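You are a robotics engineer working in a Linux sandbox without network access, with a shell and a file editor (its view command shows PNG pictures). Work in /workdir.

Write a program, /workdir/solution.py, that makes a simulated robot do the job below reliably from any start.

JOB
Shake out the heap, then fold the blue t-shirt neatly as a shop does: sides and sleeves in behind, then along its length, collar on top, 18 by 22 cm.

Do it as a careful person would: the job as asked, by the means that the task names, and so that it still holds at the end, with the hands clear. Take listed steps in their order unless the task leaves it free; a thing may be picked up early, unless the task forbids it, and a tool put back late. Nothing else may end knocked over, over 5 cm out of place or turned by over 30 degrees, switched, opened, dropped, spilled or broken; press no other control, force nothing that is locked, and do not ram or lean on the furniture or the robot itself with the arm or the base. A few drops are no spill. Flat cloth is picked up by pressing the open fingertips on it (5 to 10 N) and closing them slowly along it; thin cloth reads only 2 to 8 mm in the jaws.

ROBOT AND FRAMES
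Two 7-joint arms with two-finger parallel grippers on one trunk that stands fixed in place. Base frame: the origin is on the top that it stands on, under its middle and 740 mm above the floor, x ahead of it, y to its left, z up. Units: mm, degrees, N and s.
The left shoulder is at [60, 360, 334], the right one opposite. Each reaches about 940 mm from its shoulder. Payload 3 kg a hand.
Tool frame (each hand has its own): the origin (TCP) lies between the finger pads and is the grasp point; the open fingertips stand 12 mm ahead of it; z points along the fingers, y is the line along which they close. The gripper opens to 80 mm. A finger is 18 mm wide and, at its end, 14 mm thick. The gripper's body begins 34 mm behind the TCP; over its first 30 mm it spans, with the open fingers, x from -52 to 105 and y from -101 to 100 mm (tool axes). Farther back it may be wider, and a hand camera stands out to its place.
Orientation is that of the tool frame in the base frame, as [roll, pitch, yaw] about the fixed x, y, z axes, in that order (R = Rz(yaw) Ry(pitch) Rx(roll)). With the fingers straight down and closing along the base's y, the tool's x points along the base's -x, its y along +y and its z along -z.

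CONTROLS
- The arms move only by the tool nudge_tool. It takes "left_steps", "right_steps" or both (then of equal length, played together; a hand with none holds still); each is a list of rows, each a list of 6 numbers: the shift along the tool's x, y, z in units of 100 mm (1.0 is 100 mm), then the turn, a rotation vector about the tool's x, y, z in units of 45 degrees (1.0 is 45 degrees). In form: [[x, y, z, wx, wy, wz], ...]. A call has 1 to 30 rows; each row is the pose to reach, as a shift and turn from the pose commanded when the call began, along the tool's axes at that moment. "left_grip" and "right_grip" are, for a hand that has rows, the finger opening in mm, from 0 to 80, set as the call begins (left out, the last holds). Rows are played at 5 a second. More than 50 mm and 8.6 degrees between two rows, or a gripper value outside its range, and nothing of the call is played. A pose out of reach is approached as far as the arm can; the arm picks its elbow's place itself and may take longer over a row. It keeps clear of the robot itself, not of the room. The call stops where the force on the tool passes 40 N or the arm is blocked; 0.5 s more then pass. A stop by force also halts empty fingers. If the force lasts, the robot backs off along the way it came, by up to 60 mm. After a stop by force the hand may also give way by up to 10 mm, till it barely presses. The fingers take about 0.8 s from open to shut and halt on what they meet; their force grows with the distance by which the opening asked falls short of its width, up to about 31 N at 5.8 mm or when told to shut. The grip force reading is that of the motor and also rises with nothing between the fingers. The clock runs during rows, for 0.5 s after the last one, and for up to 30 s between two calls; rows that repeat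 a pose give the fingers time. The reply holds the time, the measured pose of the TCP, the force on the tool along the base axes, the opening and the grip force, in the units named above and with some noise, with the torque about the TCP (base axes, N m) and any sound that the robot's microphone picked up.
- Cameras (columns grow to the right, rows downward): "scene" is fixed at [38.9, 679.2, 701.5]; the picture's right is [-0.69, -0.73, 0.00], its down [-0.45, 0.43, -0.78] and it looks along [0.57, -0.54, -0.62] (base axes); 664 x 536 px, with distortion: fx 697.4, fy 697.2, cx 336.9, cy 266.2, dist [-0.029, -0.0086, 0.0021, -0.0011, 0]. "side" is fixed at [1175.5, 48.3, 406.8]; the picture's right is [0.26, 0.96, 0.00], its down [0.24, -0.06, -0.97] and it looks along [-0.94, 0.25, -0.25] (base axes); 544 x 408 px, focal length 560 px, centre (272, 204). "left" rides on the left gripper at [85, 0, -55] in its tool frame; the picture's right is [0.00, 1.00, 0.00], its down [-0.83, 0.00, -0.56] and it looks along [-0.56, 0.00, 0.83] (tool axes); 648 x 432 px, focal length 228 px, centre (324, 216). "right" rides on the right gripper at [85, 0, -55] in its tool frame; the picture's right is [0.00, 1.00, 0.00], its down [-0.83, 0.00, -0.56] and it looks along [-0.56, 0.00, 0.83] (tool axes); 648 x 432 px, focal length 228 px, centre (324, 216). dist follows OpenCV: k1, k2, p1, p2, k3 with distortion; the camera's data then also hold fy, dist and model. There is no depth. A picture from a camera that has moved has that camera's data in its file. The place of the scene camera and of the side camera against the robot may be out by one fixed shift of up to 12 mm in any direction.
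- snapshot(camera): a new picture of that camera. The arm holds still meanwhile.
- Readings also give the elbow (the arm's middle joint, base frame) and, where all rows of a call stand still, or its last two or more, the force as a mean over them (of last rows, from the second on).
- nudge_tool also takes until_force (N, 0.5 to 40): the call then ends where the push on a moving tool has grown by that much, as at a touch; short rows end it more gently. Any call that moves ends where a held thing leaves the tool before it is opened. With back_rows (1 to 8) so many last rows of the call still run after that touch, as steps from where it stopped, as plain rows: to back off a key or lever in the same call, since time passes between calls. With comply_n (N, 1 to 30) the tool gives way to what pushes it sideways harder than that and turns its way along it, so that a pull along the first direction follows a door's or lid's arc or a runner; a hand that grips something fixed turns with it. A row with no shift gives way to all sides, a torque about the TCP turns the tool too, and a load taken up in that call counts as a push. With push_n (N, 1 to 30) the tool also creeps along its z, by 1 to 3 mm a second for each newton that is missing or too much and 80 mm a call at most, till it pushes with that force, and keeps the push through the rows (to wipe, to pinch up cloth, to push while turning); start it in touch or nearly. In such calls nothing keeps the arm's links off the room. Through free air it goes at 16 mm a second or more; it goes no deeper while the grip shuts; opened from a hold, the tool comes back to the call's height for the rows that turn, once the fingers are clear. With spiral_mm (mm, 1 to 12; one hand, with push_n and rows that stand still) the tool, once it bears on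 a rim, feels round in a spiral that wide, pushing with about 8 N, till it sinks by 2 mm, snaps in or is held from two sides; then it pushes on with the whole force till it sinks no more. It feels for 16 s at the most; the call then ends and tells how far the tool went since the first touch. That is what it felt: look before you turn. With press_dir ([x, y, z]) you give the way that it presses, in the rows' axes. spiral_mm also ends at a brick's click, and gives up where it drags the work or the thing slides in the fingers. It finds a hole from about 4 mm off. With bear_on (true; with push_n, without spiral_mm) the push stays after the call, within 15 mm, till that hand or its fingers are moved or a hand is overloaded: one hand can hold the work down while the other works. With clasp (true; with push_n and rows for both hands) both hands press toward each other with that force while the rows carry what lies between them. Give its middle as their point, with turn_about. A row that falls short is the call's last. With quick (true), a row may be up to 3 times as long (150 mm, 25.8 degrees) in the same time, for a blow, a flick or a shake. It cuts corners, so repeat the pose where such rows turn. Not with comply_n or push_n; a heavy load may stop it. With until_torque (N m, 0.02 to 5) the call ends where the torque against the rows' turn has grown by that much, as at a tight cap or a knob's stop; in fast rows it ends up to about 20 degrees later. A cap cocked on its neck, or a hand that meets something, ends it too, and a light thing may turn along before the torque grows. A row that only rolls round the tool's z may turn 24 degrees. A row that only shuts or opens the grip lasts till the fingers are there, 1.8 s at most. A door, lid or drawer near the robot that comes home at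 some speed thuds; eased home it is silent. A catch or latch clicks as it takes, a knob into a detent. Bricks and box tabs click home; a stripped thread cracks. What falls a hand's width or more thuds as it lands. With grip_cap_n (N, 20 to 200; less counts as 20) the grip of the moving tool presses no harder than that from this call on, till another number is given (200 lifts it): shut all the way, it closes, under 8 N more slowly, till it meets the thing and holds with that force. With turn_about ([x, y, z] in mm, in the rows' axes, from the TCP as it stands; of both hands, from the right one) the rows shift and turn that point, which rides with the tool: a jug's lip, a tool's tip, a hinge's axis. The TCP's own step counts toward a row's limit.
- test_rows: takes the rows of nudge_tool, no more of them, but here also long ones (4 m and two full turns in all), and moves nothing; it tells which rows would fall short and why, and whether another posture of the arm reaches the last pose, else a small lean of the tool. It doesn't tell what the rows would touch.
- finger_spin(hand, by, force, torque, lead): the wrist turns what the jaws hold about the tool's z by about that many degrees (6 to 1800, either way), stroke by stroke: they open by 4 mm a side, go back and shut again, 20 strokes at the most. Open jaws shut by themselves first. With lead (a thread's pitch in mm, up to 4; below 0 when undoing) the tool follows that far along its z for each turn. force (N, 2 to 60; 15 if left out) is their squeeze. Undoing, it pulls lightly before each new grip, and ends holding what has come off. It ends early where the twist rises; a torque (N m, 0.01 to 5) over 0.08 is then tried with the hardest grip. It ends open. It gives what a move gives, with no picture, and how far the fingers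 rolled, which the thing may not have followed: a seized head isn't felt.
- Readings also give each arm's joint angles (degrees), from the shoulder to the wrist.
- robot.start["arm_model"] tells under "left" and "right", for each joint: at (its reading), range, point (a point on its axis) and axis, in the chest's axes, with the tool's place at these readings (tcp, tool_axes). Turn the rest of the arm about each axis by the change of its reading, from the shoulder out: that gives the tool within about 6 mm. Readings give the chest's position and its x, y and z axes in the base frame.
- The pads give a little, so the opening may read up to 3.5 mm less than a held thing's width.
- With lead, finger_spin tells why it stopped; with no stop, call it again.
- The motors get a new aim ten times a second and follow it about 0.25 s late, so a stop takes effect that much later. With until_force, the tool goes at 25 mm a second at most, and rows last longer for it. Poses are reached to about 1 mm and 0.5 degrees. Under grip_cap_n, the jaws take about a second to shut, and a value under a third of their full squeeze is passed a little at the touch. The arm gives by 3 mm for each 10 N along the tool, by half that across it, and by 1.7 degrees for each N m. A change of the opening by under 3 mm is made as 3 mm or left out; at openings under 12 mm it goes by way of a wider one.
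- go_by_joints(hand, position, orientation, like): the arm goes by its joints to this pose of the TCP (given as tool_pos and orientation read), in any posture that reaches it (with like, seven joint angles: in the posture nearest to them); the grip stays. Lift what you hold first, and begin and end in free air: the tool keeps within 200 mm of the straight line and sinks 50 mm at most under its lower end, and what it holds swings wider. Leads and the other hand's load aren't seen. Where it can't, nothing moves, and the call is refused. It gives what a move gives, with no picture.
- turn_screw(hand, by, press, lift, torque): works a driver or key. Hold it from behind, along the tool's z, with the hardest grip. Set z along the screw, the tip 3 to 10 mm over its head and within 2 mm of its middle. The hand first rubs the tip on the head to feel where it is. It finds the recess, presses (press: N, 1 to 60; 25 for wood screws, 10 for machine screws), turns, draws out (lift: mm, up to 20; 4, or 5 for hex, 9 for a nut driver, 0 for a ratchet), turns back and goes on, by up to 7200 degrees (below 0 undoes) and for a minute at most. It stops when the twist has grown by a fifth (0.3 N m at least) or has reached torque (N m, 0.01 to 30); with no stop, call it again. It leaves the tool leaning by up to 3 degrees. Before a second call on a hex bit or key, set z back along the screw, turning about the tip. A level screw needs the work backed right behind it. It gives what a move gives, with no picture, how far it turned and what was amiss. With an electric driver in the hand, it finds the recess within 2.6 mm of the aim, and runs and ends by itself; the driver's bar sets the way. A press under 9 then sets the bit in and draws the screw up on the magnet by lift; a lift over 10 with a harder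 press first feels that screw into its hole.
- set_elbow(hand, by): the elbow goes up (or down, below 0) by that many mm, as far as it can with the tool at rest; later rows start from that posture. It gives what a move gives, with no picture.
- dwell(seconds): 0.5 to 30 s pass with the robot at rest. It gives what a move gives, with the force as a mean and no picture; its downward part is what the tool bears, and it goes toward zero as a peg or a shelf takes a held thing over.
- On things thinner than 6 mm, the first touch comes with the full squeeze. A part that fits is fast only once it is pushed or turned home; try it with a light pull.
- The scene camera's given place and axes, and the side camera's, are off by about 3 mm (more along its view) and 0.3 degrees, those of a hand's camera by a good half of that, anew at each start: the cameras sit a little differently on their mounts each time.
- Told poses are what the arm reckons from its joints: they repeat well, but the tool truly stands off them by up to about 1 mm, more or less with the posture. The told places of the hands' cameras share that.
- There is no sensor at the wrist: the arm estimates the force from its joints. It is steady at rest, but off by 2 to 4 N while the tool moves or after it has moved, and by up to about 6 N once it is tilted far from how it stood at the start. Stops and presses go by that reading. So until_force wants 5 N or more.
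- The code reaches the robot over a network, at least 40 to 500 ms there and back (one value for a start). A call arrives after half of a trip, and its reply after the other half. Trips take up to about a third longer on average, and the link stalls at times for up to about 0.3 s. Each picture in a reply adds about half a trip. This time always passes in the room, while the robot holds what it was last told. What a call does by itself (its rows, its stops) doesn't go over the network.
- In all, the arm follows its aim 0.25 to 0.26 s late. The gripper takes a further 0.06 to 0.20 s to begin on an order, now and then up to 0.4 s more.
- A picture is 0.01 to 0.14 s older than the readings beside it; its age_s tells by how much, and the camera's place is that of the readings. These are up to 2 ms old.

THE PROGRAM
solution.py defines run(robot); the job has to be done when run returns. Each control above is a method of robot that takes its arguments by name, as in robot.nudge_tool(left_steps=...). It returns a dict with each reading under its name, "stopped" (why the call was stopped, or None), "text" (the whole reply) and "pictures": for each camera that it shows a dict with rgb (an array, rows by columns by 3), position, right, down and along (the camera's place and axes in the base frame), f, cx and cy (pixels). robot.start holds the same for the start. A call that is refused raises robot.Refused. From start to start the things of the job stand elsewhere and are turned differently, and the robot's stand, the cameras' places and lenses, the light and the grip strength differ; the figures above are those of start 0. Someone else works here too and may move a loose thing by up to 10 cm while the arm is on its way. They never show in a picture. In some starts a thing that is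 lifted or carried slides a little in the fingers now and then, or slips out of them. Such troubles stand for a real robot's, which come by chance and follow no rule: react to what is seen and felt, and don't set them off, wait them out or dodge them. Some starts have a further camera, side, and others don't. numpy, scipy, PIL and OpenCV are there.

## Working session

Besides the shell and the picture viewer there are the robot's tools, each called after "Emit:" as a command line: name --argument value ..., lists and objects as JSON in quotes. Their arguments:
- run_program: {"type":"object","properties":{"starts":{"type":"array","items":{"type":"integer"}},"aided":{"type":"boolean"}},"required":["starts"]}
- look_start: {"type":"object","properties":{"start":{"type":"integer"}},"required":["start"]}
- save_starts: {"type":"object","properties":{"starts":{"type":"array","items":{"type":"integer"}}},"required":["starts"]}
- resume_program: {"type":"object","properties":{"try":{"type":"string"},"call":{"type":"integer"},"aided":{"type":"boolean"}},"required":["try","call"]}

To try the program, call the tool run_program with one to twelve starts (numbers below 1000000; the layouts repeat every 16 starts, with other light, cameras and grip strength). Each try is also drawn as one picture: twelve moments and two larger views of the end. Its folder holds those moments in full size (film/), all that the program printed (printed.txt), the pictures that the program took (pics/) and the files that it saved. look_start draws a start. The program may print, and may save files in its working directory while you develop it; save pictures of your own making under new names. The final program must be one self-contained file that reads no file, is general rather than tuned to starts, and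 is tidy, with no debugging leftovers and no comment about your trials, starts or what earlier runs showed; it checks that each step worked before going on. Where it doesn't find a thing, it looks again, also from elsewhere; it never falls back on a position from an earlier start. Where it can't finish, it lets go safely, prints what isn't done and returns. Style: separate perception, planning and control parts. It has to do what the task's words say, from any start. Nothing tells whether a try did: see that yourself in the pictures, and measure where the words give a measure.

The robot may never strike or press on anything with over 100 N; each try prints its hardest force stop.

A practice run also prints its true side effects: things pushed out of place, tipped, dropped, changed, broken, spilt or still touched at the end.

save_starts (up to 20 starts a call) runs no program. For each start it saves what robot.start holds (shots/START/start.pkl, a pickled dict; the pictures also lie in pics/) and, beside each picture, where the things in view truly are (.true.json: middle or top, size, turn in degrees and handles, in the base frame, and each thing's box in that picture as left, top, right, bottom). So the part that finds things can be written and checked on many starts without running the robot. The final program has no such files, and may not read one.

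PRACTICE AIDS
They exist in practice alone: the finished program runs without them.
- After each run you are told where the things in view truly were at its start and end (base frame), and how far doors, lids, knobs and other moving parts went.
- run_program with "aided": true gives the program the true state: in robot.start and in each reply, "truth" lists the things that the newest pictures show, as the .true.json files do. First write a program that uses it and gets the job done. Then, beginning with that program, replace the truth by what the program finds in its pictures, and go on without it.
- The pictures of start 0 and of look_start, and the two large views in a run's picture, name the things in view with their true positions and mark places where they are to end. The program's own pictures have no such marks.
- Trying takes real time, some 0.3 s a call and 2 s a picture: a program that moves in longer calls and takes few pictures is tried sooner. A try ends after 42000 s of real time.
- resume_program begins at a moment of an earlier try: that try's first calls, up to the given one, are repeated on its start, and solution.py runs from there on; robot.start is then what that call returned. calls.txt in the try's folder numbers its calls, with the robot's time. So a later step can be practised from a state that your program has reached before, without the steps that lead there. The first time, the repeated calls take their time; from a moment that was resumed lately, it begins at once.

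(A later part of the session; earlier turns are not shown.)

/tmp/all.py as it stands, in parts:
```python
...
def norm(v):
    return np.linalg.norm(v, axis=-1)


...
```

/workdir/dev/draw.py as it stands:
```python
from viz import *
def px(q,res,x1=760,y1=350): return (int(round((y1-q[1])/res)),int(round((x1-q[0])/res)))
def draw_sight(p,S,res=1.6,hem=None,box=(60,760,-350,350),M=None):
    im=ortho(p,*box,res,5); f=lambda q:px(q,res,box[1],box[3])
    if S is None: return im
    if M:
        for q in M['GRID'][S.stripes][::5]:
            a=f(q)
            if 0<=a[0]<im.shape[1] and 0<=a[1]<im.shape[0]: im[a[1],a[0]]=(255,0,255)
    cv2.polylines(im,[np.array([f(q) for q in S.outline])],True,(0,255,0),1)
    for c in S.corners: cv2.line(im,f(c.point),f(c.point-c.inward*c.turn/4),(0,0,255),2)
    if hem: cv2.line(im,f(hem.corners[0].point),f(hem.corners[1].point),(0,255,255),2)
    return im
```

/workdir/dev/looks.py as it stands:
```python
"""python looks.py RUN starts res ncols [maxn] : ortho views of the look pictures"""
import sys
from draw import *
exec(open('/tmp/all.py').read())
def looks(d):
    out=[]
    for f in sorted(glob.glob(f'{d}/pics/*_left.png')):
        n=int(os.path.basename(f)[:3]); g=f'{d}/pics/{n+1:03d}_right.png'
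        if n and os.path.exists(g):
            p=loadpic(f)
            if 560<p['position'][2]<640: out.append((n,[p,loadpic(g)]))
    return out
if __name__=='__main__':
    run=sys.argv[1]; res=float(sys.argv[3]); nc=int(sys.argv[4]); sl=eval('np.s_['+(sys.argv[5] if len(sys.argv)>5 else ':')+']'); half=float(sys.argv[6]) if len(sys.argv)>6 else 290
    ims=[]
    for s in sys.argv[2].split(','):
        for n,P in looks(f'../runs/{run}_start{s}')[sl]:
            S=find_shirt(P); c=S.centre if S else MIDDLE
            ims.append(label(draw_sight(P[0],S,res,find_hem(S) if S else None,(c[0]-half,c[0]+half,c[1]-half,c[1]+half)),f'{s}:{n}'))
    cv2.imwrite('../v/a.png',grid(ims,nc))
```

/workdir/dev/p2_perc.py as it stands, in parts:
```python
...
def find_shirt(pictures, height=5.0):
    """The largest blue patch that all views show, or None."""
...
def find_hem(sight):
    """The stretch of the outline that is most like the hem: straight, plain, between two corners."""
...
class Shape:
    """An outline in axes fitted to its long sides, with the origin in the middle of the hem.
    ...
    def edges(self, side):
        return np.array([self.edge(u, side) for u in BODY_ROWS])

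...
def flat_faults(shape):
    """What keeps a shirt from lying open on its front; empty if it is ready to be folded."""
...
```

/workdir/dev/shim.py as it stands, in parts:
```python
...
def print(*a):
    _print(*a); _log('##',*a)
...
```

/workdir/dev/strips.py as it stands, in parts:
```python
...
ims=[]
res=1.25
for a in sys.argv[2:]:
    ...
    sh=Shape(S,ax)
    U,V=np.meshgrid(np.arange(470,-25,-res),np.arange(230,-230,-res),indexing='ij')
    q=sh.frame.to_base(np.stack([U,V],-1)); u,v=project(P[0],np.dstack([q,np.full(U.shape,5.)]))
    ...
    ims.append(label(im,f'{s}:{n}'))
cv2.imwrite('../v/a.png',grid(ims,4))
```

Emit:
run_program --starts '[88,89,82,93,80,83,86,92,81,94,84,87]' --aided true

```text
start 88: the program ran to its end; ended at 306 s after 139 calls; force stops 0; side effects: none; picture: runs/013_start88/film.png
truly, at the start (base frame, mm): blue t-shirt middle [213.0, -31.0, 32.0], its own corners (two of the hem, then the upper outer ends) [[137.0, -53.0, 1.0], [206.0, -29.0, 1.0], [283.0, -117.0, 1.0], [143.0, 32.0, 1.0]], the middle of its top edge [300.0, -35.0, 5.0], 21% lying open
truly, at the end (base frame, mm): blue t-shirt middle [342.0, 196.0, 22.0], its own corners (two of the hem, then the upper outer ends) [[542.0, 191.0, 36.0], [362.0, 219.0, 1.0], [385.0, 142.0, 1.0], [265.0, 282.0, 9.0]], the middle of its top edge [235.0, 213.0, 4.0], 28% lying open
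Shaking the heap out by two corners
Shaking the heap out by two corners
Shaking the shirt out by its hem
Not flat yet: body not spread, wrong length, shoulders not spread
Shaking the shirt out by its hem
Not flat yet: body not spread, wrong length, shoulders not spread
Shaking the heap out by two corners
Shaking the heap out by two corners
Setback: the cloth slipped out of the fingers
The shirt is not folded as asked: the shirt could not be laid flat

start 89: the program ran to its end; ended at 239 s after 201 calls; force stops 1, the hardest at 50 N; side effects: none; picture: runs/013_start89/film.png
truly, at the start (base frame, mm): blue t-shirt middle [299.0, 9.0, 32.0], its own corners (two of the hem, then the upper outer ends) [[378.0, 14.0, 1.0], [306.0, 5.0, 1.0], [249.0, 107.0, 1.0], [355.0, -68.0, 1.0]], the middle of its top edge [215.0, 30.0, 5.0], 21% lying open
truly, at the end (base frame, mm): blue t-shirt middle [426.0, 11.0, 12.0], its own corners (two of the hem, then the upper outer ends) [[524.0, -236.0, 7.0], [312.0, -22.0, 16.0], [526.0, 237.0, 9.0], [260.0, -98.0, 7.0]], the middle of its top edge [376.0, 130.0, 2.0], 47% lying open
Shaking the heap out by two corners
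Shaking the heap out by two corners
Shaking the heap out by two corners
Shaking the heap out by two corners
Shaking the heap out by two corners
Shaking the heap out by two corners
The shirt is not folded as asked: the shirt could not be laid flat

start 82: the program ran to its end; ended at 197 s after 126 calls; force stops 0; side effects: none; picture: runs/013_start82/film.png
truly, at the start (base frame, mm): blue t-shirt middle [324.0, -15.0, 32.0], its own corners (two of the hem, then the upper outer ends) [[396.0, -48.0, 1.0], [328.0, -22.0, 1.0], [326.0, 95.0, 1.0], [337.0, -109.0, 1.0]], the middle of its top edge [260.0, 43.0, 5.0], 20% lying open
truly, at the end (base frame, mm): blue t-shirt middle [448.0, 209.0, 14.0], its own corners (two of the hem, then the upper outer ends) [[488.0, 278.0, 9.0], [530.0, 240.0, 9.0], [503.0, 178.0, 9.0], [455.0, 261.0, 19.0]], the middle of its top edge [543.0, 278.0, 5.0], 27% lying open
truly, parts that move: brown mailer right front ear turns from 90 (shut) to 0 (open) degrees: -0 at the start, -0 to -0 on the way, -0 at the end
Shaking the heap out by two corners
Shaking the shirt out by its hem
Folding a side in
Folding a side in
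Folding the collar end over
The folded shirt measures 174 by 223 mm
The shirt is folded

start 93: the program ran to its end; ended at 181 s after 120 calls; force stops 0; side effects: none; picture: runs/013_start93/film.png
truly, at the start (base frame, mm): blue t-shirt middle [401.0, 220.0, 32.0], its own corners (two of the hem, then the upper outer ends) [[480.0, 228.0, 1.0], [408.0, 216.0, 1.0], [348.0, 316.0, 1.0], [459.0, 145.0, 1.0]], the middle of its top edge [317.0, 239.0, 5.0], 21% lying open
truly, at the end (base frame, mm): blue t-shirt middle [361.0, 6.0, 8.0], its own corners (two of the hem, then the upper outer ends) [[137.0, -30.0, 21.0], [136.0, 22.0, 14.0], [430.0, 33.0, 21.0], [437.0, 7.0, 24.0]], the middle of its top edge [560.0, 15.0, 2.0], 50% lying open
Shaking the heap out by two corners
Shaking the shirt out by its hem
Folding a side in
Folding a side in
Folding the collar end over
Not right yet: the fold is out of reach
The shirt is not folded as asked: the fold is out of reach

start 80: the program ran to its end; ended at 203 s after 108 calls; force stops 1, the hardest at 52 N; side effects: none; picture: runs/013_start80/film.png
truly, at the start (base frame, mm): blue t-shirt middle [497.0, 382.0, 32.0], its own corners (two of the hem, then the upper outer ends) [[576.0, 376.0, 1.0], [503.0, 378.0, 1.0], [461.0, 487.0, 1.0], [540.0, 299.0, 1.0]], the middle of its top edge [417.0, 416.0, 5.0], 21% lying open
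truly, at the end (base frame, mm): blue t-shirt middle [332.0, -150.0, 15.0], its own corners (two of the hem, then the upper outer ends) [[290.0, -214.0, 8.0], [250.0, -186.0, 8.0], [271.0, -116.0, 12.0], [413.0, -194.0, 8.0]], the middle of its top edge [273.0, -235.0, 26.0], 27% lying open
Shaking the heap out by two corners
Shaking the shirt out by its hem
Folding a side in
Folding a side in
Folding the collar end over
The folded shirt measures 190 by 232 mm
Not right yet: not square
The shirt is not folded as asked: not square

start 83: the program ran to its end; ended at 191 s after 144 calls; force stops 1, the hardest at 47 N; side effects: none; picture: runs/013_start83/film.png
truly, at the start (base frame, mm): blue t-shirt middle [426.0, -5.0, 32.0], its own corners (two of the hem, then the upper outer ends) [[505.0, -15.0, 1.0], [432.0, -9.0, 1.0], [397.0, 102.0, 1.0], [465.0, -91.0, 1.0]], the middle of its top edge [348.0, 34.0, 5.0], 20% lying open
truly, at the end (base frame, mm): blue t-shirt middle [395.0, -4.0, 5.0], its own corners (two of the hem, then the upper outer ends) [[338.0, 261.0, 2.0], [618.0, 138.0, 2.0], [490.0, -154.0, 8.0], [219.0, -24.0, 1.0]], the middle of its top edge [312.0, -186.0, 2.0], 93% lying open
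Shaking the heap out by two corners
Shaking the shirt out by its hem
Not flat yet: body not spread, wrong length, shoulders not spread
Shaking the shirt out by its hem
Not flat yet: body not spread, wrong length, shoulders not spread
Shaking the heap out by two corners
Shaking the heap out by two corners
Shaking the shirt out by its hem
The shirt is not folded as asked: the shirt could not be laid flat

start 86: the program ran to its end; ended at 192 s after 109 calls; force stops 2, the hardest at 49 N; side effects: none; picture: runs/013_start86/film.png
truly, at the start (base frame, mm): blue t-shirt middle [307.0, 4.0, 32.0], its own corners (two of the hem, then the upper outer ends) [[368.0, -47.0, 1.0], [309.0, -4.0, 1.0], [338.0, 109.0, 1.0], [294.0, -90.0, 1.0]], the middle of its top edge [261.0, 78.0, 5.0], 20% lying open
truly, at the end (base frame, mm): blue t-shirt middle [472.0, 167.0, 14.0], its own corners (two of the hem, then the upper outer ends) [[507.0, 264.0, 9.0], [554.0, 217.0, 17.0], [514.0, 89.0, 12.0], [405.0, 250.0, 7.0]], the middle of its top edge [558.0, 215.0, 19.0], 26% lying open
Shaking the heap out by two corners
Shaking the shirt out by its hem
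Folding a side in
Folding a side in
Folding the collar end over
The folded shirt measures 200 by 204 mm
Not right yet: wrong width
The shirt is not folded as asked: wrong width

start 92: the program ran to its end; ended at 187 s after 106 calls; force stops 0; side effects: none; picture: runs/013_start92/film.png
truly, at the start (base frame, mm): blue t-shirt middle [339.0, -133.0, 32.0], its own corners (two of the hem, then the upper outer ends) [[393.0, -191.0, 1.0], [341.0, -141.0, 1.0], [384.0, -32.0, 1.0], [315.0, -224.0, 1.0]], the middle of its top edge [304.0, -54.0, 5.0], 20% lying open
truly, at the end (base frame, mm): blue t-shirt middle [463.0, 86.0, 16.0], its own corners (two of the hem, then the upper outer ends) [[530.0, 175.0, 7.0], [545.0, 137.0, 21.0], [489.0, 60.0, 17.0], [374.0, 92.0, 13.0]], the middle of its top edge [533.0, 133.0, 36.0], 24% lying open
Shaking the heap out by two corners
Shaking the shirt out by its hem
Folding a side in
Folding a side in
Folding the collar end over
Setback: the cloth slipped out of the fingers
The folded shirt measures 177 by 199 mm
The shirt is folded

start 81: the program ran to its end; ended at 204 s after 119 calls; force stops 1, the hardest at 50 N; side effects: none; picture: runs/013_start81/film.png
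truly, at the start (base frame, mm): blue t-shirt middle [438.0, 367.0, 32.0], its own corners (two of the hem, then the upper outer ends) [[518.0, 366.0, 1.0], [445.0, 363.0, 1.0], [396.0, 469.0, 1.0], [487.0, 286.0, 1.0]], the middle of its top edge [356.0, 396.0, 5.0], 21% lying open
truly, at the end (base frame, mm): blue t-shirt middle [510.0, -76.0, 14.0], its own corners (two of the hem, then the upper outer ends) [[572.0, -142.0, 16.0], [563.0, -159.0, 11.0], [448.0, -149.0, 7.0], [549.0, 7.0, 16.0]], the middle of its top edge [592.0, -145.0, 5.0], 26% lying open
Shaking the heap out by two corners
Shaking the shirt out by its hem
Folding a side in
Folding a side in
Folding the collar end over
Setback: an arm fell short of its aim
The folded shirt measures 195 by 223 mm
The shirt is folded

start 94: the program ran to its end; ended at 162 s after 106 calls; force stops 0; side effects: none; picture: runs/013_start94/film.png
truly, at the start (base frame, mm): blue t-shirt middle [381.0, 14.0, 32.0], its own corners (two of the hem, then the upper outer ends) [[446.0, -31.0, 1.0], [384.0, 7.0, 1.0], [403.0, 122.0, 1.0], [377.0, -80.0, 1.0]], the middle of its top edge [329.0, 84.0, 5.0], 21% lying open
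truly, at the end (base frame, mm): blue t-shirt middle [491.0, 173.0, 16.0], its own corners (two of the hem, then the upper outer ends) [[541.0, 231.0, 13.0], [544.0, 213.0, 9.0], [552.0, 136.0, 14.0], [418.0, 235.0, 1.0]], the middle of its top edge [552.0, 189.0, 46.0], 23% lying open
Shaking the heap out by two corners
Shaking the shirt out by its hem
Folding a side in
Folding a side in
Folding the collar end over
The folded shirt measures 195 by 214 mm
Not right yet: not square
The shirt is not folded as asked: not square

start 84: the program ran to its end; ended at 227 s after 140 calls; force stops 0; side effects: none; picture: runs/013_start84/film.png
truly, at the start (base frame, mm): blue t-shirt middle [481.0, 410.0, 32.0], its own corners (two of the hem, then the upper outer ends) [[558.0, 392.0, 1.0], [487.0, 405.0, 1.0], [462.0, 519.0, 1.0], [512.0, 321.0, 1.0]], the middle of its top edge [407.0, 456.0, 5.0], 20% lying open
truly, at the end (base frame, mm): blue t-shirt middle [318.0, -116.0, 14.0], its own corners (two of the hem, then the upper outer ends) [[290.0, -231.0, 9.0], [233.0, -156.0, 8.0], [234.0, -92.0, 15.0], [379.0, -91.0, 11.0]], the middle of its top edge [266.0, -212.0, 7.0], 28% lying open
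Shaking the heap out by two corners
Shaking the shirt out by its hem
Shaking the heap out by two corners
Shaking the shirt out by its hem
Folding a side in
Folding a side in
Folding the collar end over
The folded shirt measures 191 by 221 mm
The shirt is folded

start 87: the program ran to its end; ended at 225 s after 117 calls; force stops 0; side effects: none; picture: runs/013_start87/film.png
truly, at the start (base frame, mm): blue t-shirt middle [373.0, -8.0, 32.0], its own corners (two of the hem, then the upper outer ends) [[410.0, -77.0, 1.0], [372.0, -15.0, 1.0], [441.0, 79.0, 1.0], [326.0, -90.0, 1.0]], the middle of its top edge [358.0, 78.0, 5.0], 21% lying open
truly, at the end (base frame, mm): blue t-shirt middle [447.0, 130.0, 17.0], its own corners (two of the hem, then the upper outer ends) [[468.0, 194.0, 13.0], [543.0, 151.0, 13.0], [493.0, 144.0, 17.0], [366.0, 120.0, 23.0]], the middle of its top edge [521.0, 173.0, 4.0], 23% lying open
Shaking the heap out by two corners
Shaking the shirt out by its hem
Folding a side in
Folding a side in
Folding the collar end over
The folded shirt measures 171 by 206 mm
The shirt is folded
```

```bash
cd /workdir/dev; python packs.py 013_start{82,80,86,92,81,94,84,87}
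```

```text
013_start82 [] 172x210 z44
013_start80 ['not square'] 136x205 z45
013_start86 ['wrong width'] 177x189 z39
013_start92 [] 173x193 z44
013_start81 [] 161x199 z37
013_start94 ['not square'] 161x203 z47
013_start84 [] 177x193 z38
013_start87 [] 163x183 z50
```

View /workdir/v/a.png

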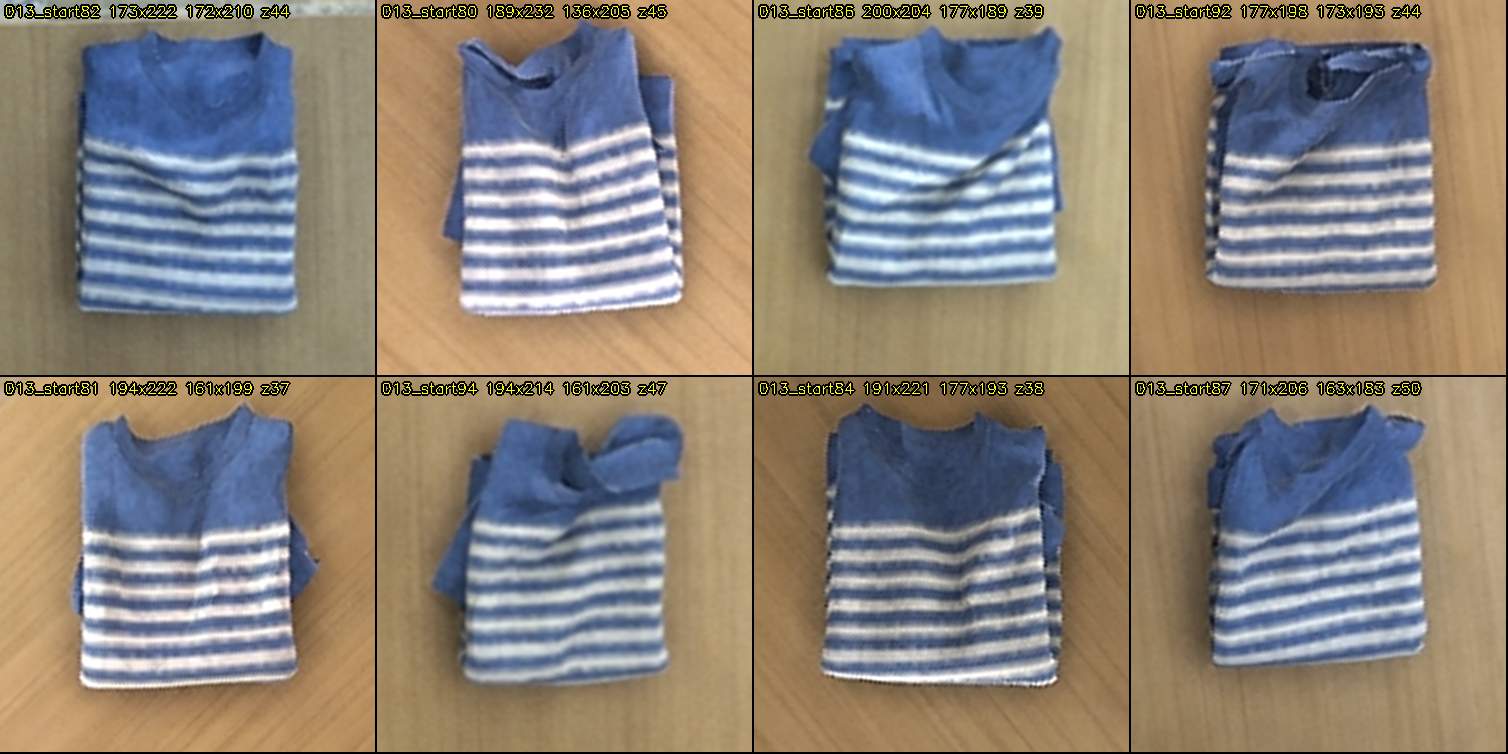

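```bash
cd /workdir/dev; sed -i 's/np.arange(230,-230,-res)/np.arange(W,-W,-res)/; s/(230-/(W-/g; s/^res=1.25/import os; res=float(os.environ.get("RES",1.25)); W=int(os.environ.get("W",230))/; s/grid(ims,4)/grid(ims,int(os.environ.get("N",4)))/' strips.py; W=130 RES=1 N=5 python strips.py 013 82:-2 80:-2 86:-2 92:-2 81:-2 94:-2 84:-2 87:-2 93:-1
```

```text
(no output)
```

View /workdir/v/a.png

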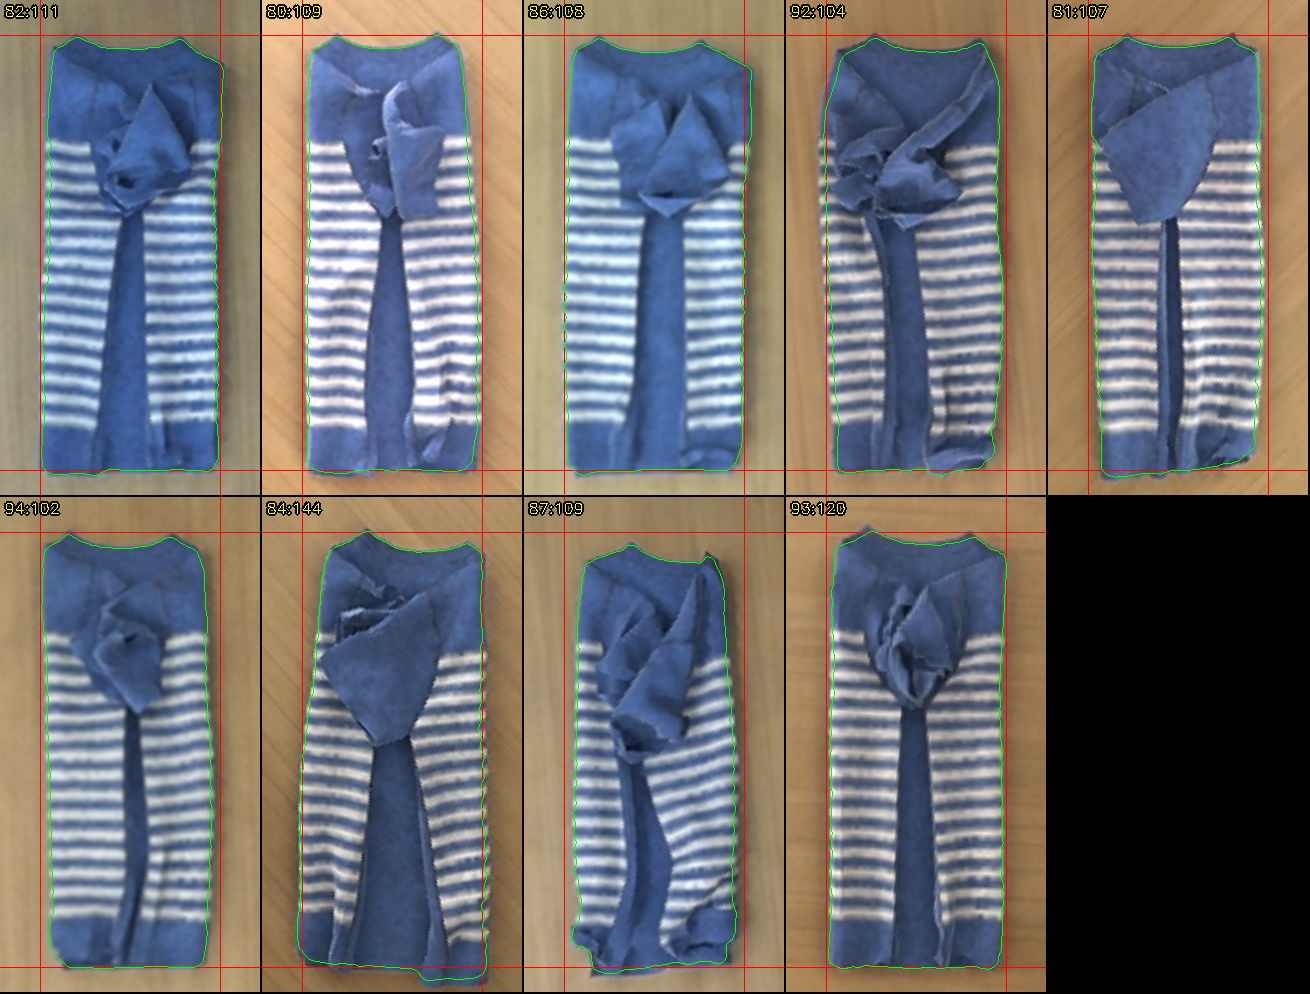

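```bash
cd /workdir/dev; W=270 RES=1.45 N=4 python strips.py 013 82:-4 82:-3 80:-4 80:-3 86:-4 86:-3 92:-4 92:-3 81:-4 81:-3 94:-4 94:-3 84:-4 84:-3 87:-4 87:-3
cat > tips.py <<'E'
import sys,re,ast,numpy as np
for d in sys.argv[1:]:
    prev=None; print('==',d)
    for l in open(f'../runs/{d}/log.txt'):
        if l.startswith('##'):
            if prev:
                m=re.search(r'\| (\[\[.*\]\]) (\[.*?\]) (\S+) (\S+)',prev)
                if m:
                    c=np.array(ast.literal_eval(m.group(1)),float); n=np.array(ast.literal_eval(m.group(2)),float)
                    o=c[:2].mean(0); a=(n-o)[:2]; L=np.linalg.norm(a); a/=L; b=np.array([-a[1],a[0]])
                    f=lambda p:'(%d,%d,z%d)'%((p-o)[:2]@a,(p-o)[:2]@b,p[2])
                    print('   hemw %d len %d'%(np.linalg.norm(c[0]-c[1]),L),f(c[2]),f(c[3]),m.group(3),l.strip())
        elif '|' in l: prev=l
E
python tips.py 013_start{82,80,86,92,81,94,84,87,93} | grep -v "heap\|hem$\|measures\|is folded\|right yet\|not folded"
```

```text
== 013_start82
   hemw 291 len 425 (328,172,z1) (320,-139,z8) 0.93 ## Folding a side in
   hemw 192 len 425 (317,21,z26) (299,-130,z8) 0.71 ## Folding a side in
   hemw 68 len 422 (313,8,z23) (308,-44,z16) 0.5 ## Folding the collar end over
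== 013_start80
   hemw 289 len 415 (302,179,z7) (305,-151,z3) 0.93 ## Folding a side in
   hemw 166 len 417 (308,1,z23) (286,-140,z2) 0.71 ## Folding a side in
   hemw 58 len 416 (307,1,z24) (333,-39,z22) 0.5 ## Folding the collar end over
== 013_start86
   hemw 282 len 412 (314,156,z1) (300,-138,z1) 0.92 ## Folding a side in
   hemw 148 len 417 (323,25,z24) (284,-129,z1) 0.69 ## Folding a side in
   hemw 75 len 415 (333,26,z25) (290,-56,z21) 0.53 ## Folding the collar end over
== 013_start92
   hemw 291 len 417 (308,198,z7) (295,-143,z1) 0.91 ## Folding a side in
   hemw 156 len 421 (313,28,z7) (278,-126,z1) 0.71 ## Folding a side in
   hemw 56 len 420 (303,42,z14) (270,-7,z24) 0.49 ## Folding the collar end over
   hemw 43 len 23 (103,-29,z17) (94,-148,z13) 0.24 ## Setback: the cloth slipped out of the fingers
== 013_start81
   hemw 296 len 426 (319,171,z1) (327,-234,z5) 0.96 ## Folding a side in
   hemw 183 len 426 (345,29,z24) (295,-221,z5) 0.74 ## Folding a side in
   hemw 23 len 422 (334,19,z18) (322,64,z24) 0.49 ## Folding the collar end over
   hemw 19 len 25 (-116,27,z7) (16,157,z16) 0.26 ## Setback: an arm fell short of its aim
== 013_start94
   hemw 300 len 416 (314,144,z7) (329,-168,z2) 0.91 ## Folding a side in
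   hemw 149 len 423 (317,28,z19) (308,-158,z2) 0.69 ## Folding a side in
   hemw 23 len 412 (312,40,z23) (323,-15,z37) 0.47 ## Folding the collar end over
== 013_start84
   hemw 285 len 423 (326,147,z7) (336,-227,z7) 0.94 ## Folding a side in
   hemw 185 len 424 (362,67,z25) (308,-220,z6) 0.76 ## Folding a side in
   hemw 107 len 421 (350,59,z24) (314,84,z18) 0.52 ## Folding the collar end over
== 013_start87
   hemw 264 len 387 (275,184,z1) (262,-127,z5) 0.89 ## Folding a side in
   hemw 138 len 387 (278,36,z20) (242,-109,z5) 0.67 ## Folding a side in
   hemw 92 len 387 (267,28,z22) (211,-12,z22) 0.45 ## Folding the collar end over
== 013_start93
   hemw 310 len 423 (305,164,z8) (297,-172,z11) 0.92 ## Folding a side in
   hemw 187 len 428 (305,13,z18) (280,-154,z11) 0.73 ## Folding a side in
   hemw 52 len 423 (294,23,z21) (300,-2,z24) 0.5 ## Folding the collar end over
```

View /workdir/v/a.png

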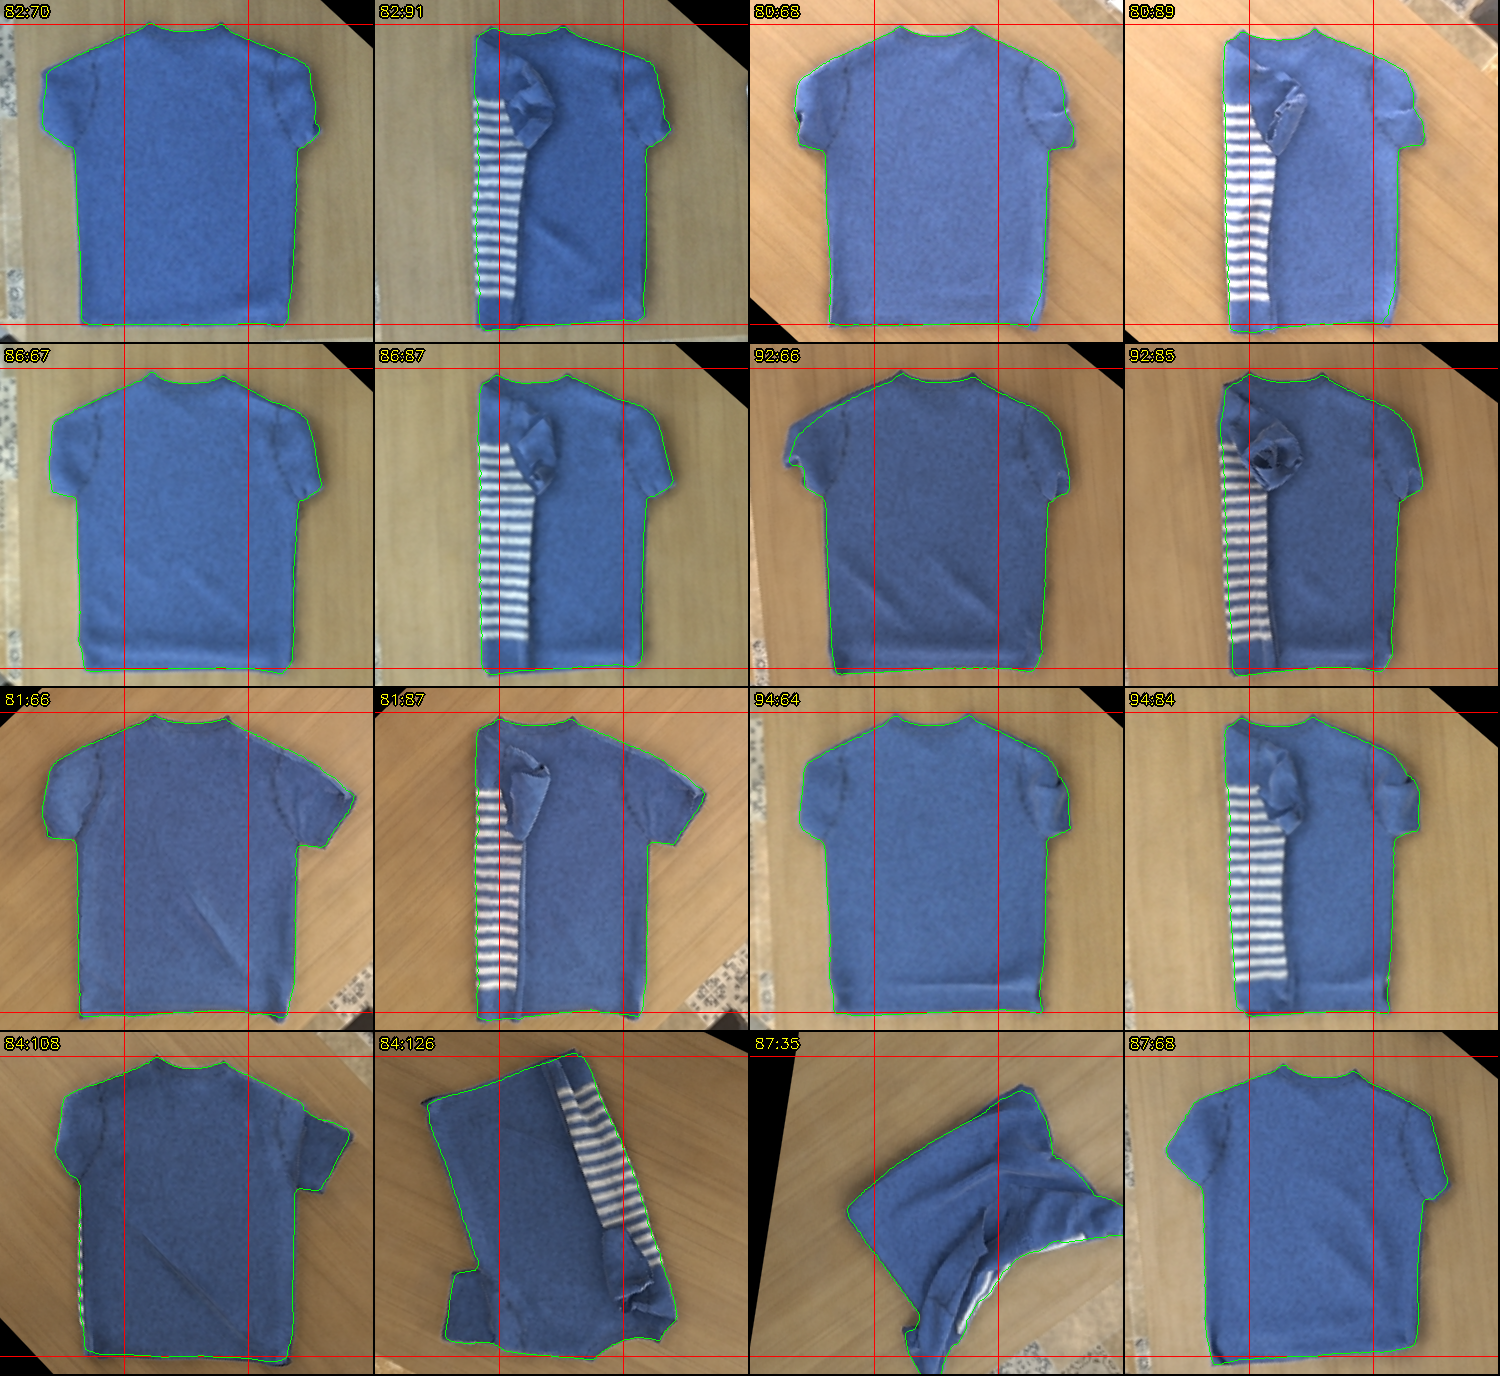

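```bash
cd /workdir/dev; python looks.py 013 88,89,83 2.4 7 : 260
```

```text
(no output)
```

View /workdir/v/a.png

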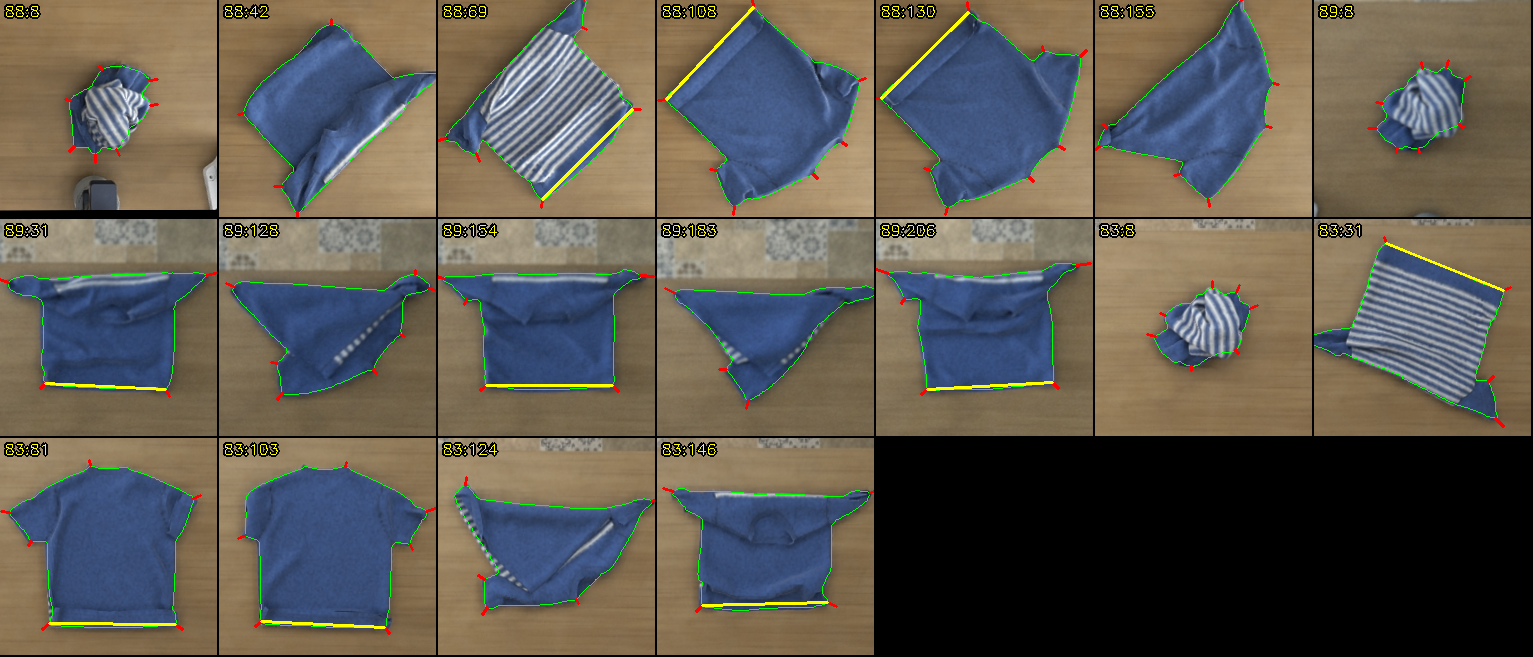

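```bash
cd /workdir/dev; python tips.py 013_start88 013_start83 013_start87; grep -n "tests" ../runs/013_start89/log.txt | cut -c1-900 | sed -n 1,8p; echo; tail -5 ../runs/013_start93/log.txt | cut -c1-1500; echo; sed -n '/by its hem/,/Not flat/p' ../runs/013_start83/log.txt | head -16 | cut -c1-250
```

```text
== 013_start88
   hemw 73 len 128 (107,-81,z1) (-25,74,z1) 0.21 ## Shaking the heap out by two corners
   hemw 289 len 162 (274,215,z7) (201,-239,z17) 0.67 ## Shaking the heap out by two corners
   hemw 311 len 200 (272,-236,z1) (222,211,z14) 0.7 ## Shaking the shirt out by its hem
   hemw 295 len 341 (281,142,z19) (256,-228,z6) 0.83 ## Not flat yet: body not spread, wrong length, shoulders not spread
   hemw 295 len 341 (281,142,z19) (256,-228,z6) 0.83 ## Shaking the shirt out by its hem
   hemw 290 len 346 (258,241,z5) (254,-230,z4) 0.87 ## Not flat yet: body not spread, wrong length, shoulders not spread
   hemw 290 len 346 (258,241,z5) (254,-230,z4) 0.87 ## Shaking the heap out by two corners
   hemw 236 len 272 (302,251,z7) (72,-165,z1) 0.65 ## Shaking the heap out by two corners
   hemw 176 len 213 (61,66,z1) (185,-69,z9) 0.28 ## Setback: the cloth slipped out of the fingers
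   hemw 185 len 217 (64,65,z1) (189,-70,z9) 0.28 ## The shirt is not folded as asked: the shirt could not be laid flat
== 013_start83
   hemw 73 len 128 (107,-81,z1) (-24,75,z1) 0.2 ## Shaking the heap out by two corners
   hemw 304 len 191 (253,-240,z7) (292,219,z1) 0.69 ## Shaking the shirt out by its hem
   hemw 276 len 339 (249,238,z9) (267,-177,z22) 0.82 ## Not flat yet: body not spread, wrong length, shoulders not spread
   hemw 276 len 339 (249,238,z9) (267,-177,z22) 0.82 ## Shaking the shirt out by its hem
   hemw 288 len 337 (218,170,z1) (238,-232,z15) 0.85 ## Not flat yet: body not spread, wrong length, shoulders not spread
   hemw 288 len 337 (218,170,z1) (238,-232,z15) 0.85 ## Shaking the heap out by two corners
   hemw 296 len 248 (43,-147,z1) (278,239,z15) 0.55 ## Shaking the heap out by two corners
   hemw 311 len 147 (236,233,z10) (287,-219,z6) 0.64 ## Shaking the shirt out by its hem
   hemw 305 len 419 (319,150,z8) (307,-149,z1) 0.93 ## The shirt is not folded as asked: the shirt could not be laid flat
== 013_start87
   hemw 72 len 128 (107,-80,z1) (-25,74,z1) 0.21 ## Shaking the heap out by two corners
   hemw 287 len 103 (221,202,z8) (249,-198,z3) 0.54 ## Shaking the shirt out by its hem
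   hemw 264 len 387 (275,184,z1) (262,-127,z5) 0.89 ## Folding a side in
   hemw 138 len 387 (278,36,z20) (242,-109,z5) 0.67 ## Folding a side in
   hemw 92 len 387 (267,28,z22) (211,-12,z22) 0.45 ## Folding the collar end over
   hemw 86 len 15 (-13,-28,z17) (-141,-47,z23) 0.23 ## The folded shirt measures 171 by 206 mm
   hemw 86 len 15 (-13,-28,z17) (-141,-47,z23) 0.23 ## The shirt is folded
1:   tests ok
3:   tests ok
6:   tests ok ok
17:   tests ok
20:   tests ok ok ok r12:robot's_body r11:robot's_body l9:other_arm r11:robot's_body r13:robot's_body l4:other_arm l5:other_arm l5:other_arm l3:other_arm l4:other_arm l5:other_arm l5:other_arm l3:other_arm l8:robot's_body l4:other_arm l5:other_arm l5:other_arm l11:robot's_body l8:robot's_body r13:other_arm ok ok ok r9:the_arm_is_str l13:other_arm l13:other_arm ok ok ok l9:the_arm_is_str r4:robot's_body l4:robot's_body r4:robot's_body r3:robot's_body r3:robot's_body l4:robot's_body l4:robot's_body l5:robot's_body l3:robot's_body l14:other_arm l13:other_arm l13:other_arm l9:other_arm l9:other_arm r3:robot's_body r3:robot's_body r3:robot's_body l4:other_arm l4:other_arm l3:robot's_body l3:robot's_body l3:robot's_body l4:robot's_body l4:robot's_body l4:other_arm r3:other_arm r3:other_arm ok ok l5:robot's_body l5:robot's_body l5:other_arm l6:other_arm l6:other_arm l4:other_arm l5:robot's_body
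31:   tests ok
34:   tests ok ok
48:   tests ok

100 t174.6 w71042 hand=left by=15.49542454844675 L[392,114,519,0,-18,0] F[0,-1,1] g32.0 R[393,-186,520,0,-18,0] F[-1,-2,1] g31.6   | [[137,-30,21],[136,22,14],[430,33,21],[437,7,24]] [560,15,2] 0.5 50.0
## Folding the collar end over
## Not right yet: the fold is out of reach
## The shirt is not folded as asked: the fold is out of reach
END {'name': 'blue t-shirt', 'centre': [361.0, 6.0, 8.0], 'corners': [[134.0, 80.0, 12.0], [142.0, -88.0, 11.0], [551.0, -71.0, 9.0], [559.0, 85.0, 4.0]], 'top_z': 50.0, 'own_corners': [[137.0, -30.0, 21.0], [136.0, 22.0, 14.0], [430.0, 33.0, 21.0], [437.0, 7.0, 24.0]], 'lies_open': 0.5, 'neck': [560.0, 15.0, 2.0]}

## Shaking the shirt out by its hem
   tests ok ok ok ok ok ok l9:other_arm ok ok ok l8:other_arm l9:other_arm r10:other_arm ok ok ok l8:other_arm l8:other_arm l8:other_arm ok ok ok l9:other_arm l9:other_arm ok ok ok ok ok
56 t56.1 w69294 l=10 r=10 lgrip=40 rgrip=40 L[592,78,149,-22,0,0] F[2,0,0] g40.2 R[492,-176,150,-22,0,0] F[0,-1,0] g39.5   | [[502,-190,2],[608,95,8],[387,259,7],[209,-167,1]] [373,11,2] 0.69 29.0
59 t58.0 w69308 l=5 r=5 lgrip=40 rgrip=40 L[594,81,27,-22,0,0] F[1,-1,0] g40.2 R[491,-177,27,-22,0,0] F[-1,0,0] g39.5   | [[502,-190,2],[607,93,4],[387,259,7],[209,-167,1]] [373,11,2] 0.69 29.0
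60 t59.4 w69337 l=4 r=4 push_n=8.0 L[594,81,16,-22,0,0] F[1,-1,3] g40.2 R[491,-177,16,-21,0,0] F[0,0,0] g39.5   | [[502,-195,2],[603,84,2],[387,259,7],[209,-167,1]] [373,11,2] 0.69 29.0
61 t61.4 w69383 l=1 r=1 push_n=8.0 lgrip=0 rgrip=0 L[594,79,16,-22,0,-1] F[-1,-5,7] g3.8 R[493,-176,14,-21,0,1] F[-2,2,9] g3.1   | [[506,-182,1],[602,76,1],[387,259,7],[209,-166,1]] [375,11,2] 0.68 28.0
62 t64.8 w69462 l=14 r=14 L[662,132,556,-1,12,1] F[2,-2,0] g3.8 R[658,-141,555,-1,12,0] F[0,2,0] g3.1   | [[675,-142,545],[673,132,544],[668,127,232],[679,-148,220]] [638,10,153] 0.16 565.0
63 t65.6 w69478 l=1 r=1 L[662,134,560,-1,12,0] F[1,-4,-1] g3.8 R[657,-142,560,-1,12,0] F[-1,3,0] g3.1   | [[675,-144,550],[673,134,548],[664,148,236],[641,-177,222]] [628,11,158] 0.19 569.0
64 t68.0 w69529 l=8 r=8 quick=True L[662,134,492,-1,12,0] F[1,-3,1] g3.8 R[658,-142,491,-1,12,0] F[0,2,0] g3.1   | [[675,-143,481],[673,135,480],[667,148,166],[661,-165,151]] [635,11,85] 0.17 500.0
65 t72.0 w69627 l=17 r=17 L[210,142,25,-1,-24,0] F[2,-4,-1] g3.8 R[202,-135,28,-1,-24,0] F[0,1,0] g3.1   | [[210,-136,10],[211,142,9],[455,249,10],[484,-165,22]] [550,14,2] 0.81 38.0
66 t73.1 w69662 l=1 r=1 lgrip=32 rgrip=32 L[208,143,25,-1,-24,0] F[1,-1,0] g31.8 R[201,-135,28,0,-24,0] F[0,-1,1] g32.2   | [[210,-135,8],[210,140,7],[451,249,9],[484,-166,22]] [550,14,2] 0.82 31.0
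67 t74.3 w69683 l=3 r=3 L[208,143,150,-1,-24,0] F[1,-2,-1] g31.8 R[200,-135,150,0,-24,0] F[1,-1,-2] g32.2   | [[211,-136,14],[210,140,8],[451,249,9],[484,-166,22]] [550,14,2] 0.82 31.0
   tests ok
69 t77.4 w69693 l=11 r=11 L[462,149,520,0,-18,0] F[1,-2,-1] g31.8 R[461,-151,519,0,-18,0] F[0,0,-1] g32.2   | [[211,-136,14],[210,140,8],[451,249,9],[484,-166,22]] [550,14,2] 0.82 31.0
## Not flat yet: body not spread, wrong length, shoulders not spread
## Shaking the shirt out by its hem
```

```bash
cd /workdir/dev; python looks.py 013 83,88 1.1 3 "1:4" 270
```

```text
(no output)
```

View /workdir/v/a.png

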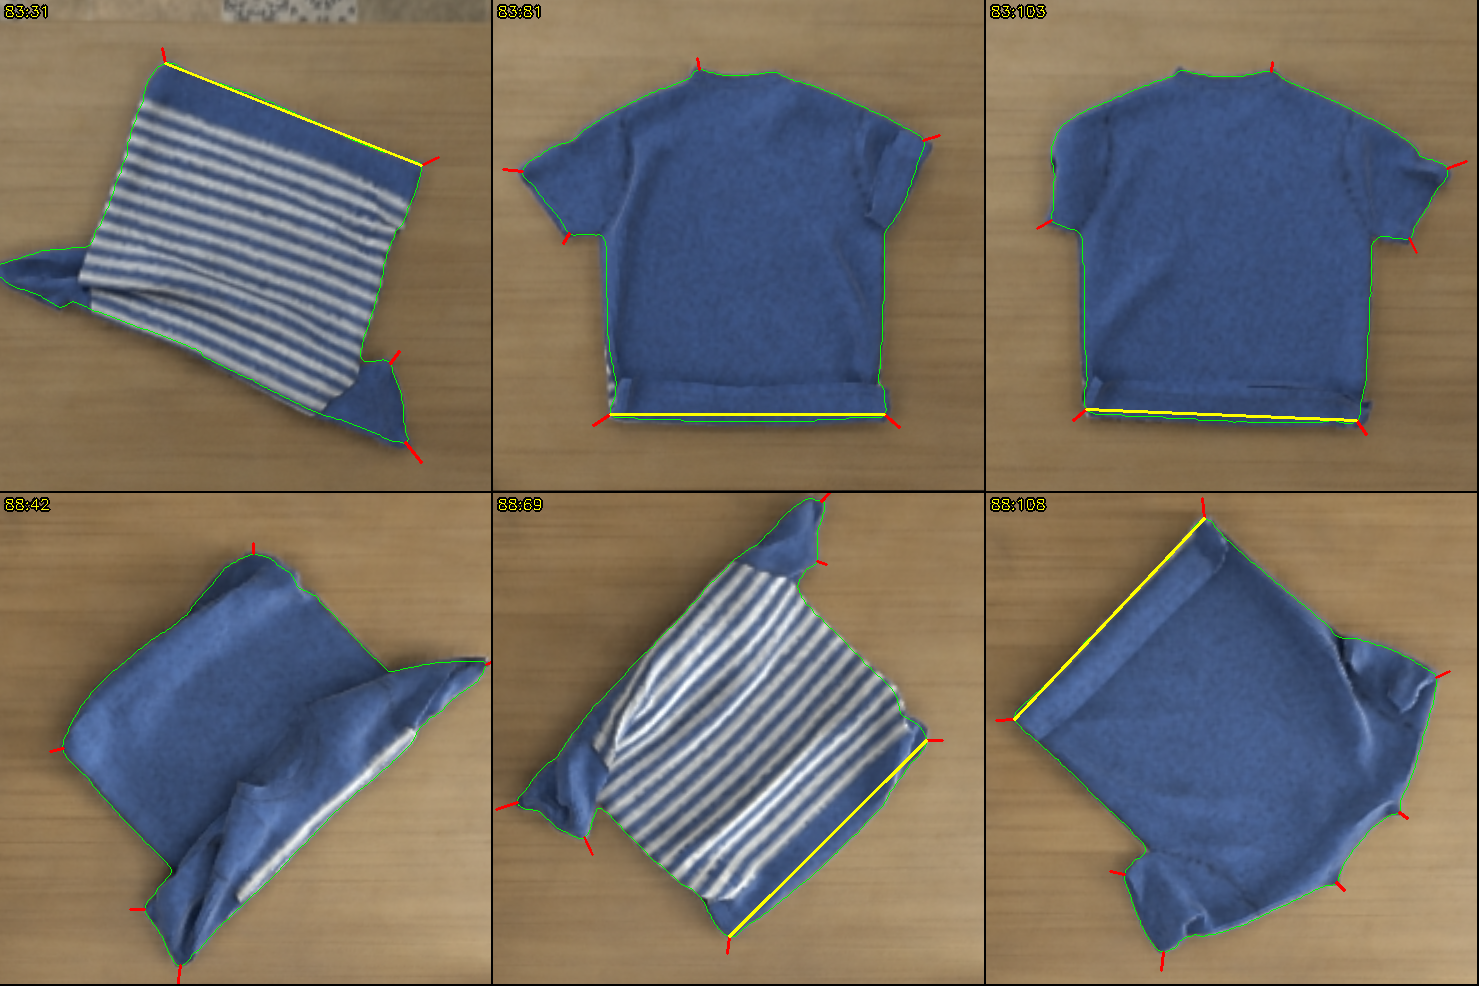

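```bash
cd /workdir/dev; cat > hems.py <<'E'
import sys
from looks import *
for d in sorted(sum([glob.glob(f'../runs/{r}_start*') for r in sys.argv[1:]],[])):
    out=[]
    for n,P in looks(d):
        S=find_shirt(P)
        if S is None: continue
        h=find_hem(S)
        if h is None: out.append('-' if S.area>50000 or not out else '.'); continue
        sh=Shape(S,h.frame.along)
        if sh.edges(1).mean()+sh.edges(-1).mean()<270: break
        out.append(('UP' if h.face_up else 'dn')+'%d'%sh.length)
        if not flat_faults(sh): break
    print(d[8:],*out,flush=True)
E
timeout 570 python hems.py 006 007 008 010 013
```

```text
006_start11
006_start14
006_start2
006_start3
006_start6
006_start9
007_start11 -
007_start19
007_start27
007_start3 -
007_start35 -
007_start43 dn273
008_start50 -
008_start51 - dn292 dn432
008_start56 - . . dn294 dn430
008_start57 - dn282 dn427
008_start58 - . dn288 dn429
008_start61 - dn292 dn429
010_start64 - dn290 dn428
010_start66 - dn293 dn428
010_start67 - dn280 dn423
010_start72 - UP303 dn389 dn392 - -
010_start73 - dn269 dn426
010_start77 - dn275 dn424
013_start80 - dn300 dn432
013_start81 - dn293 dn430
013_start82 - dn297 dn436
013_start83 - UP307 dn388 dn385 - dn301
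013_start84 - dn300 -
013_start86 - dn298 dn429
013_start87 - dn295 dn422
013_start88 - - UP306 dn381 dn386 -
013_start89 - dn283 - dn285 - dn303
013_start92 - dn289 dn427
013_start93 - dn294 dn438
013_start94 - dn294 dn430
```

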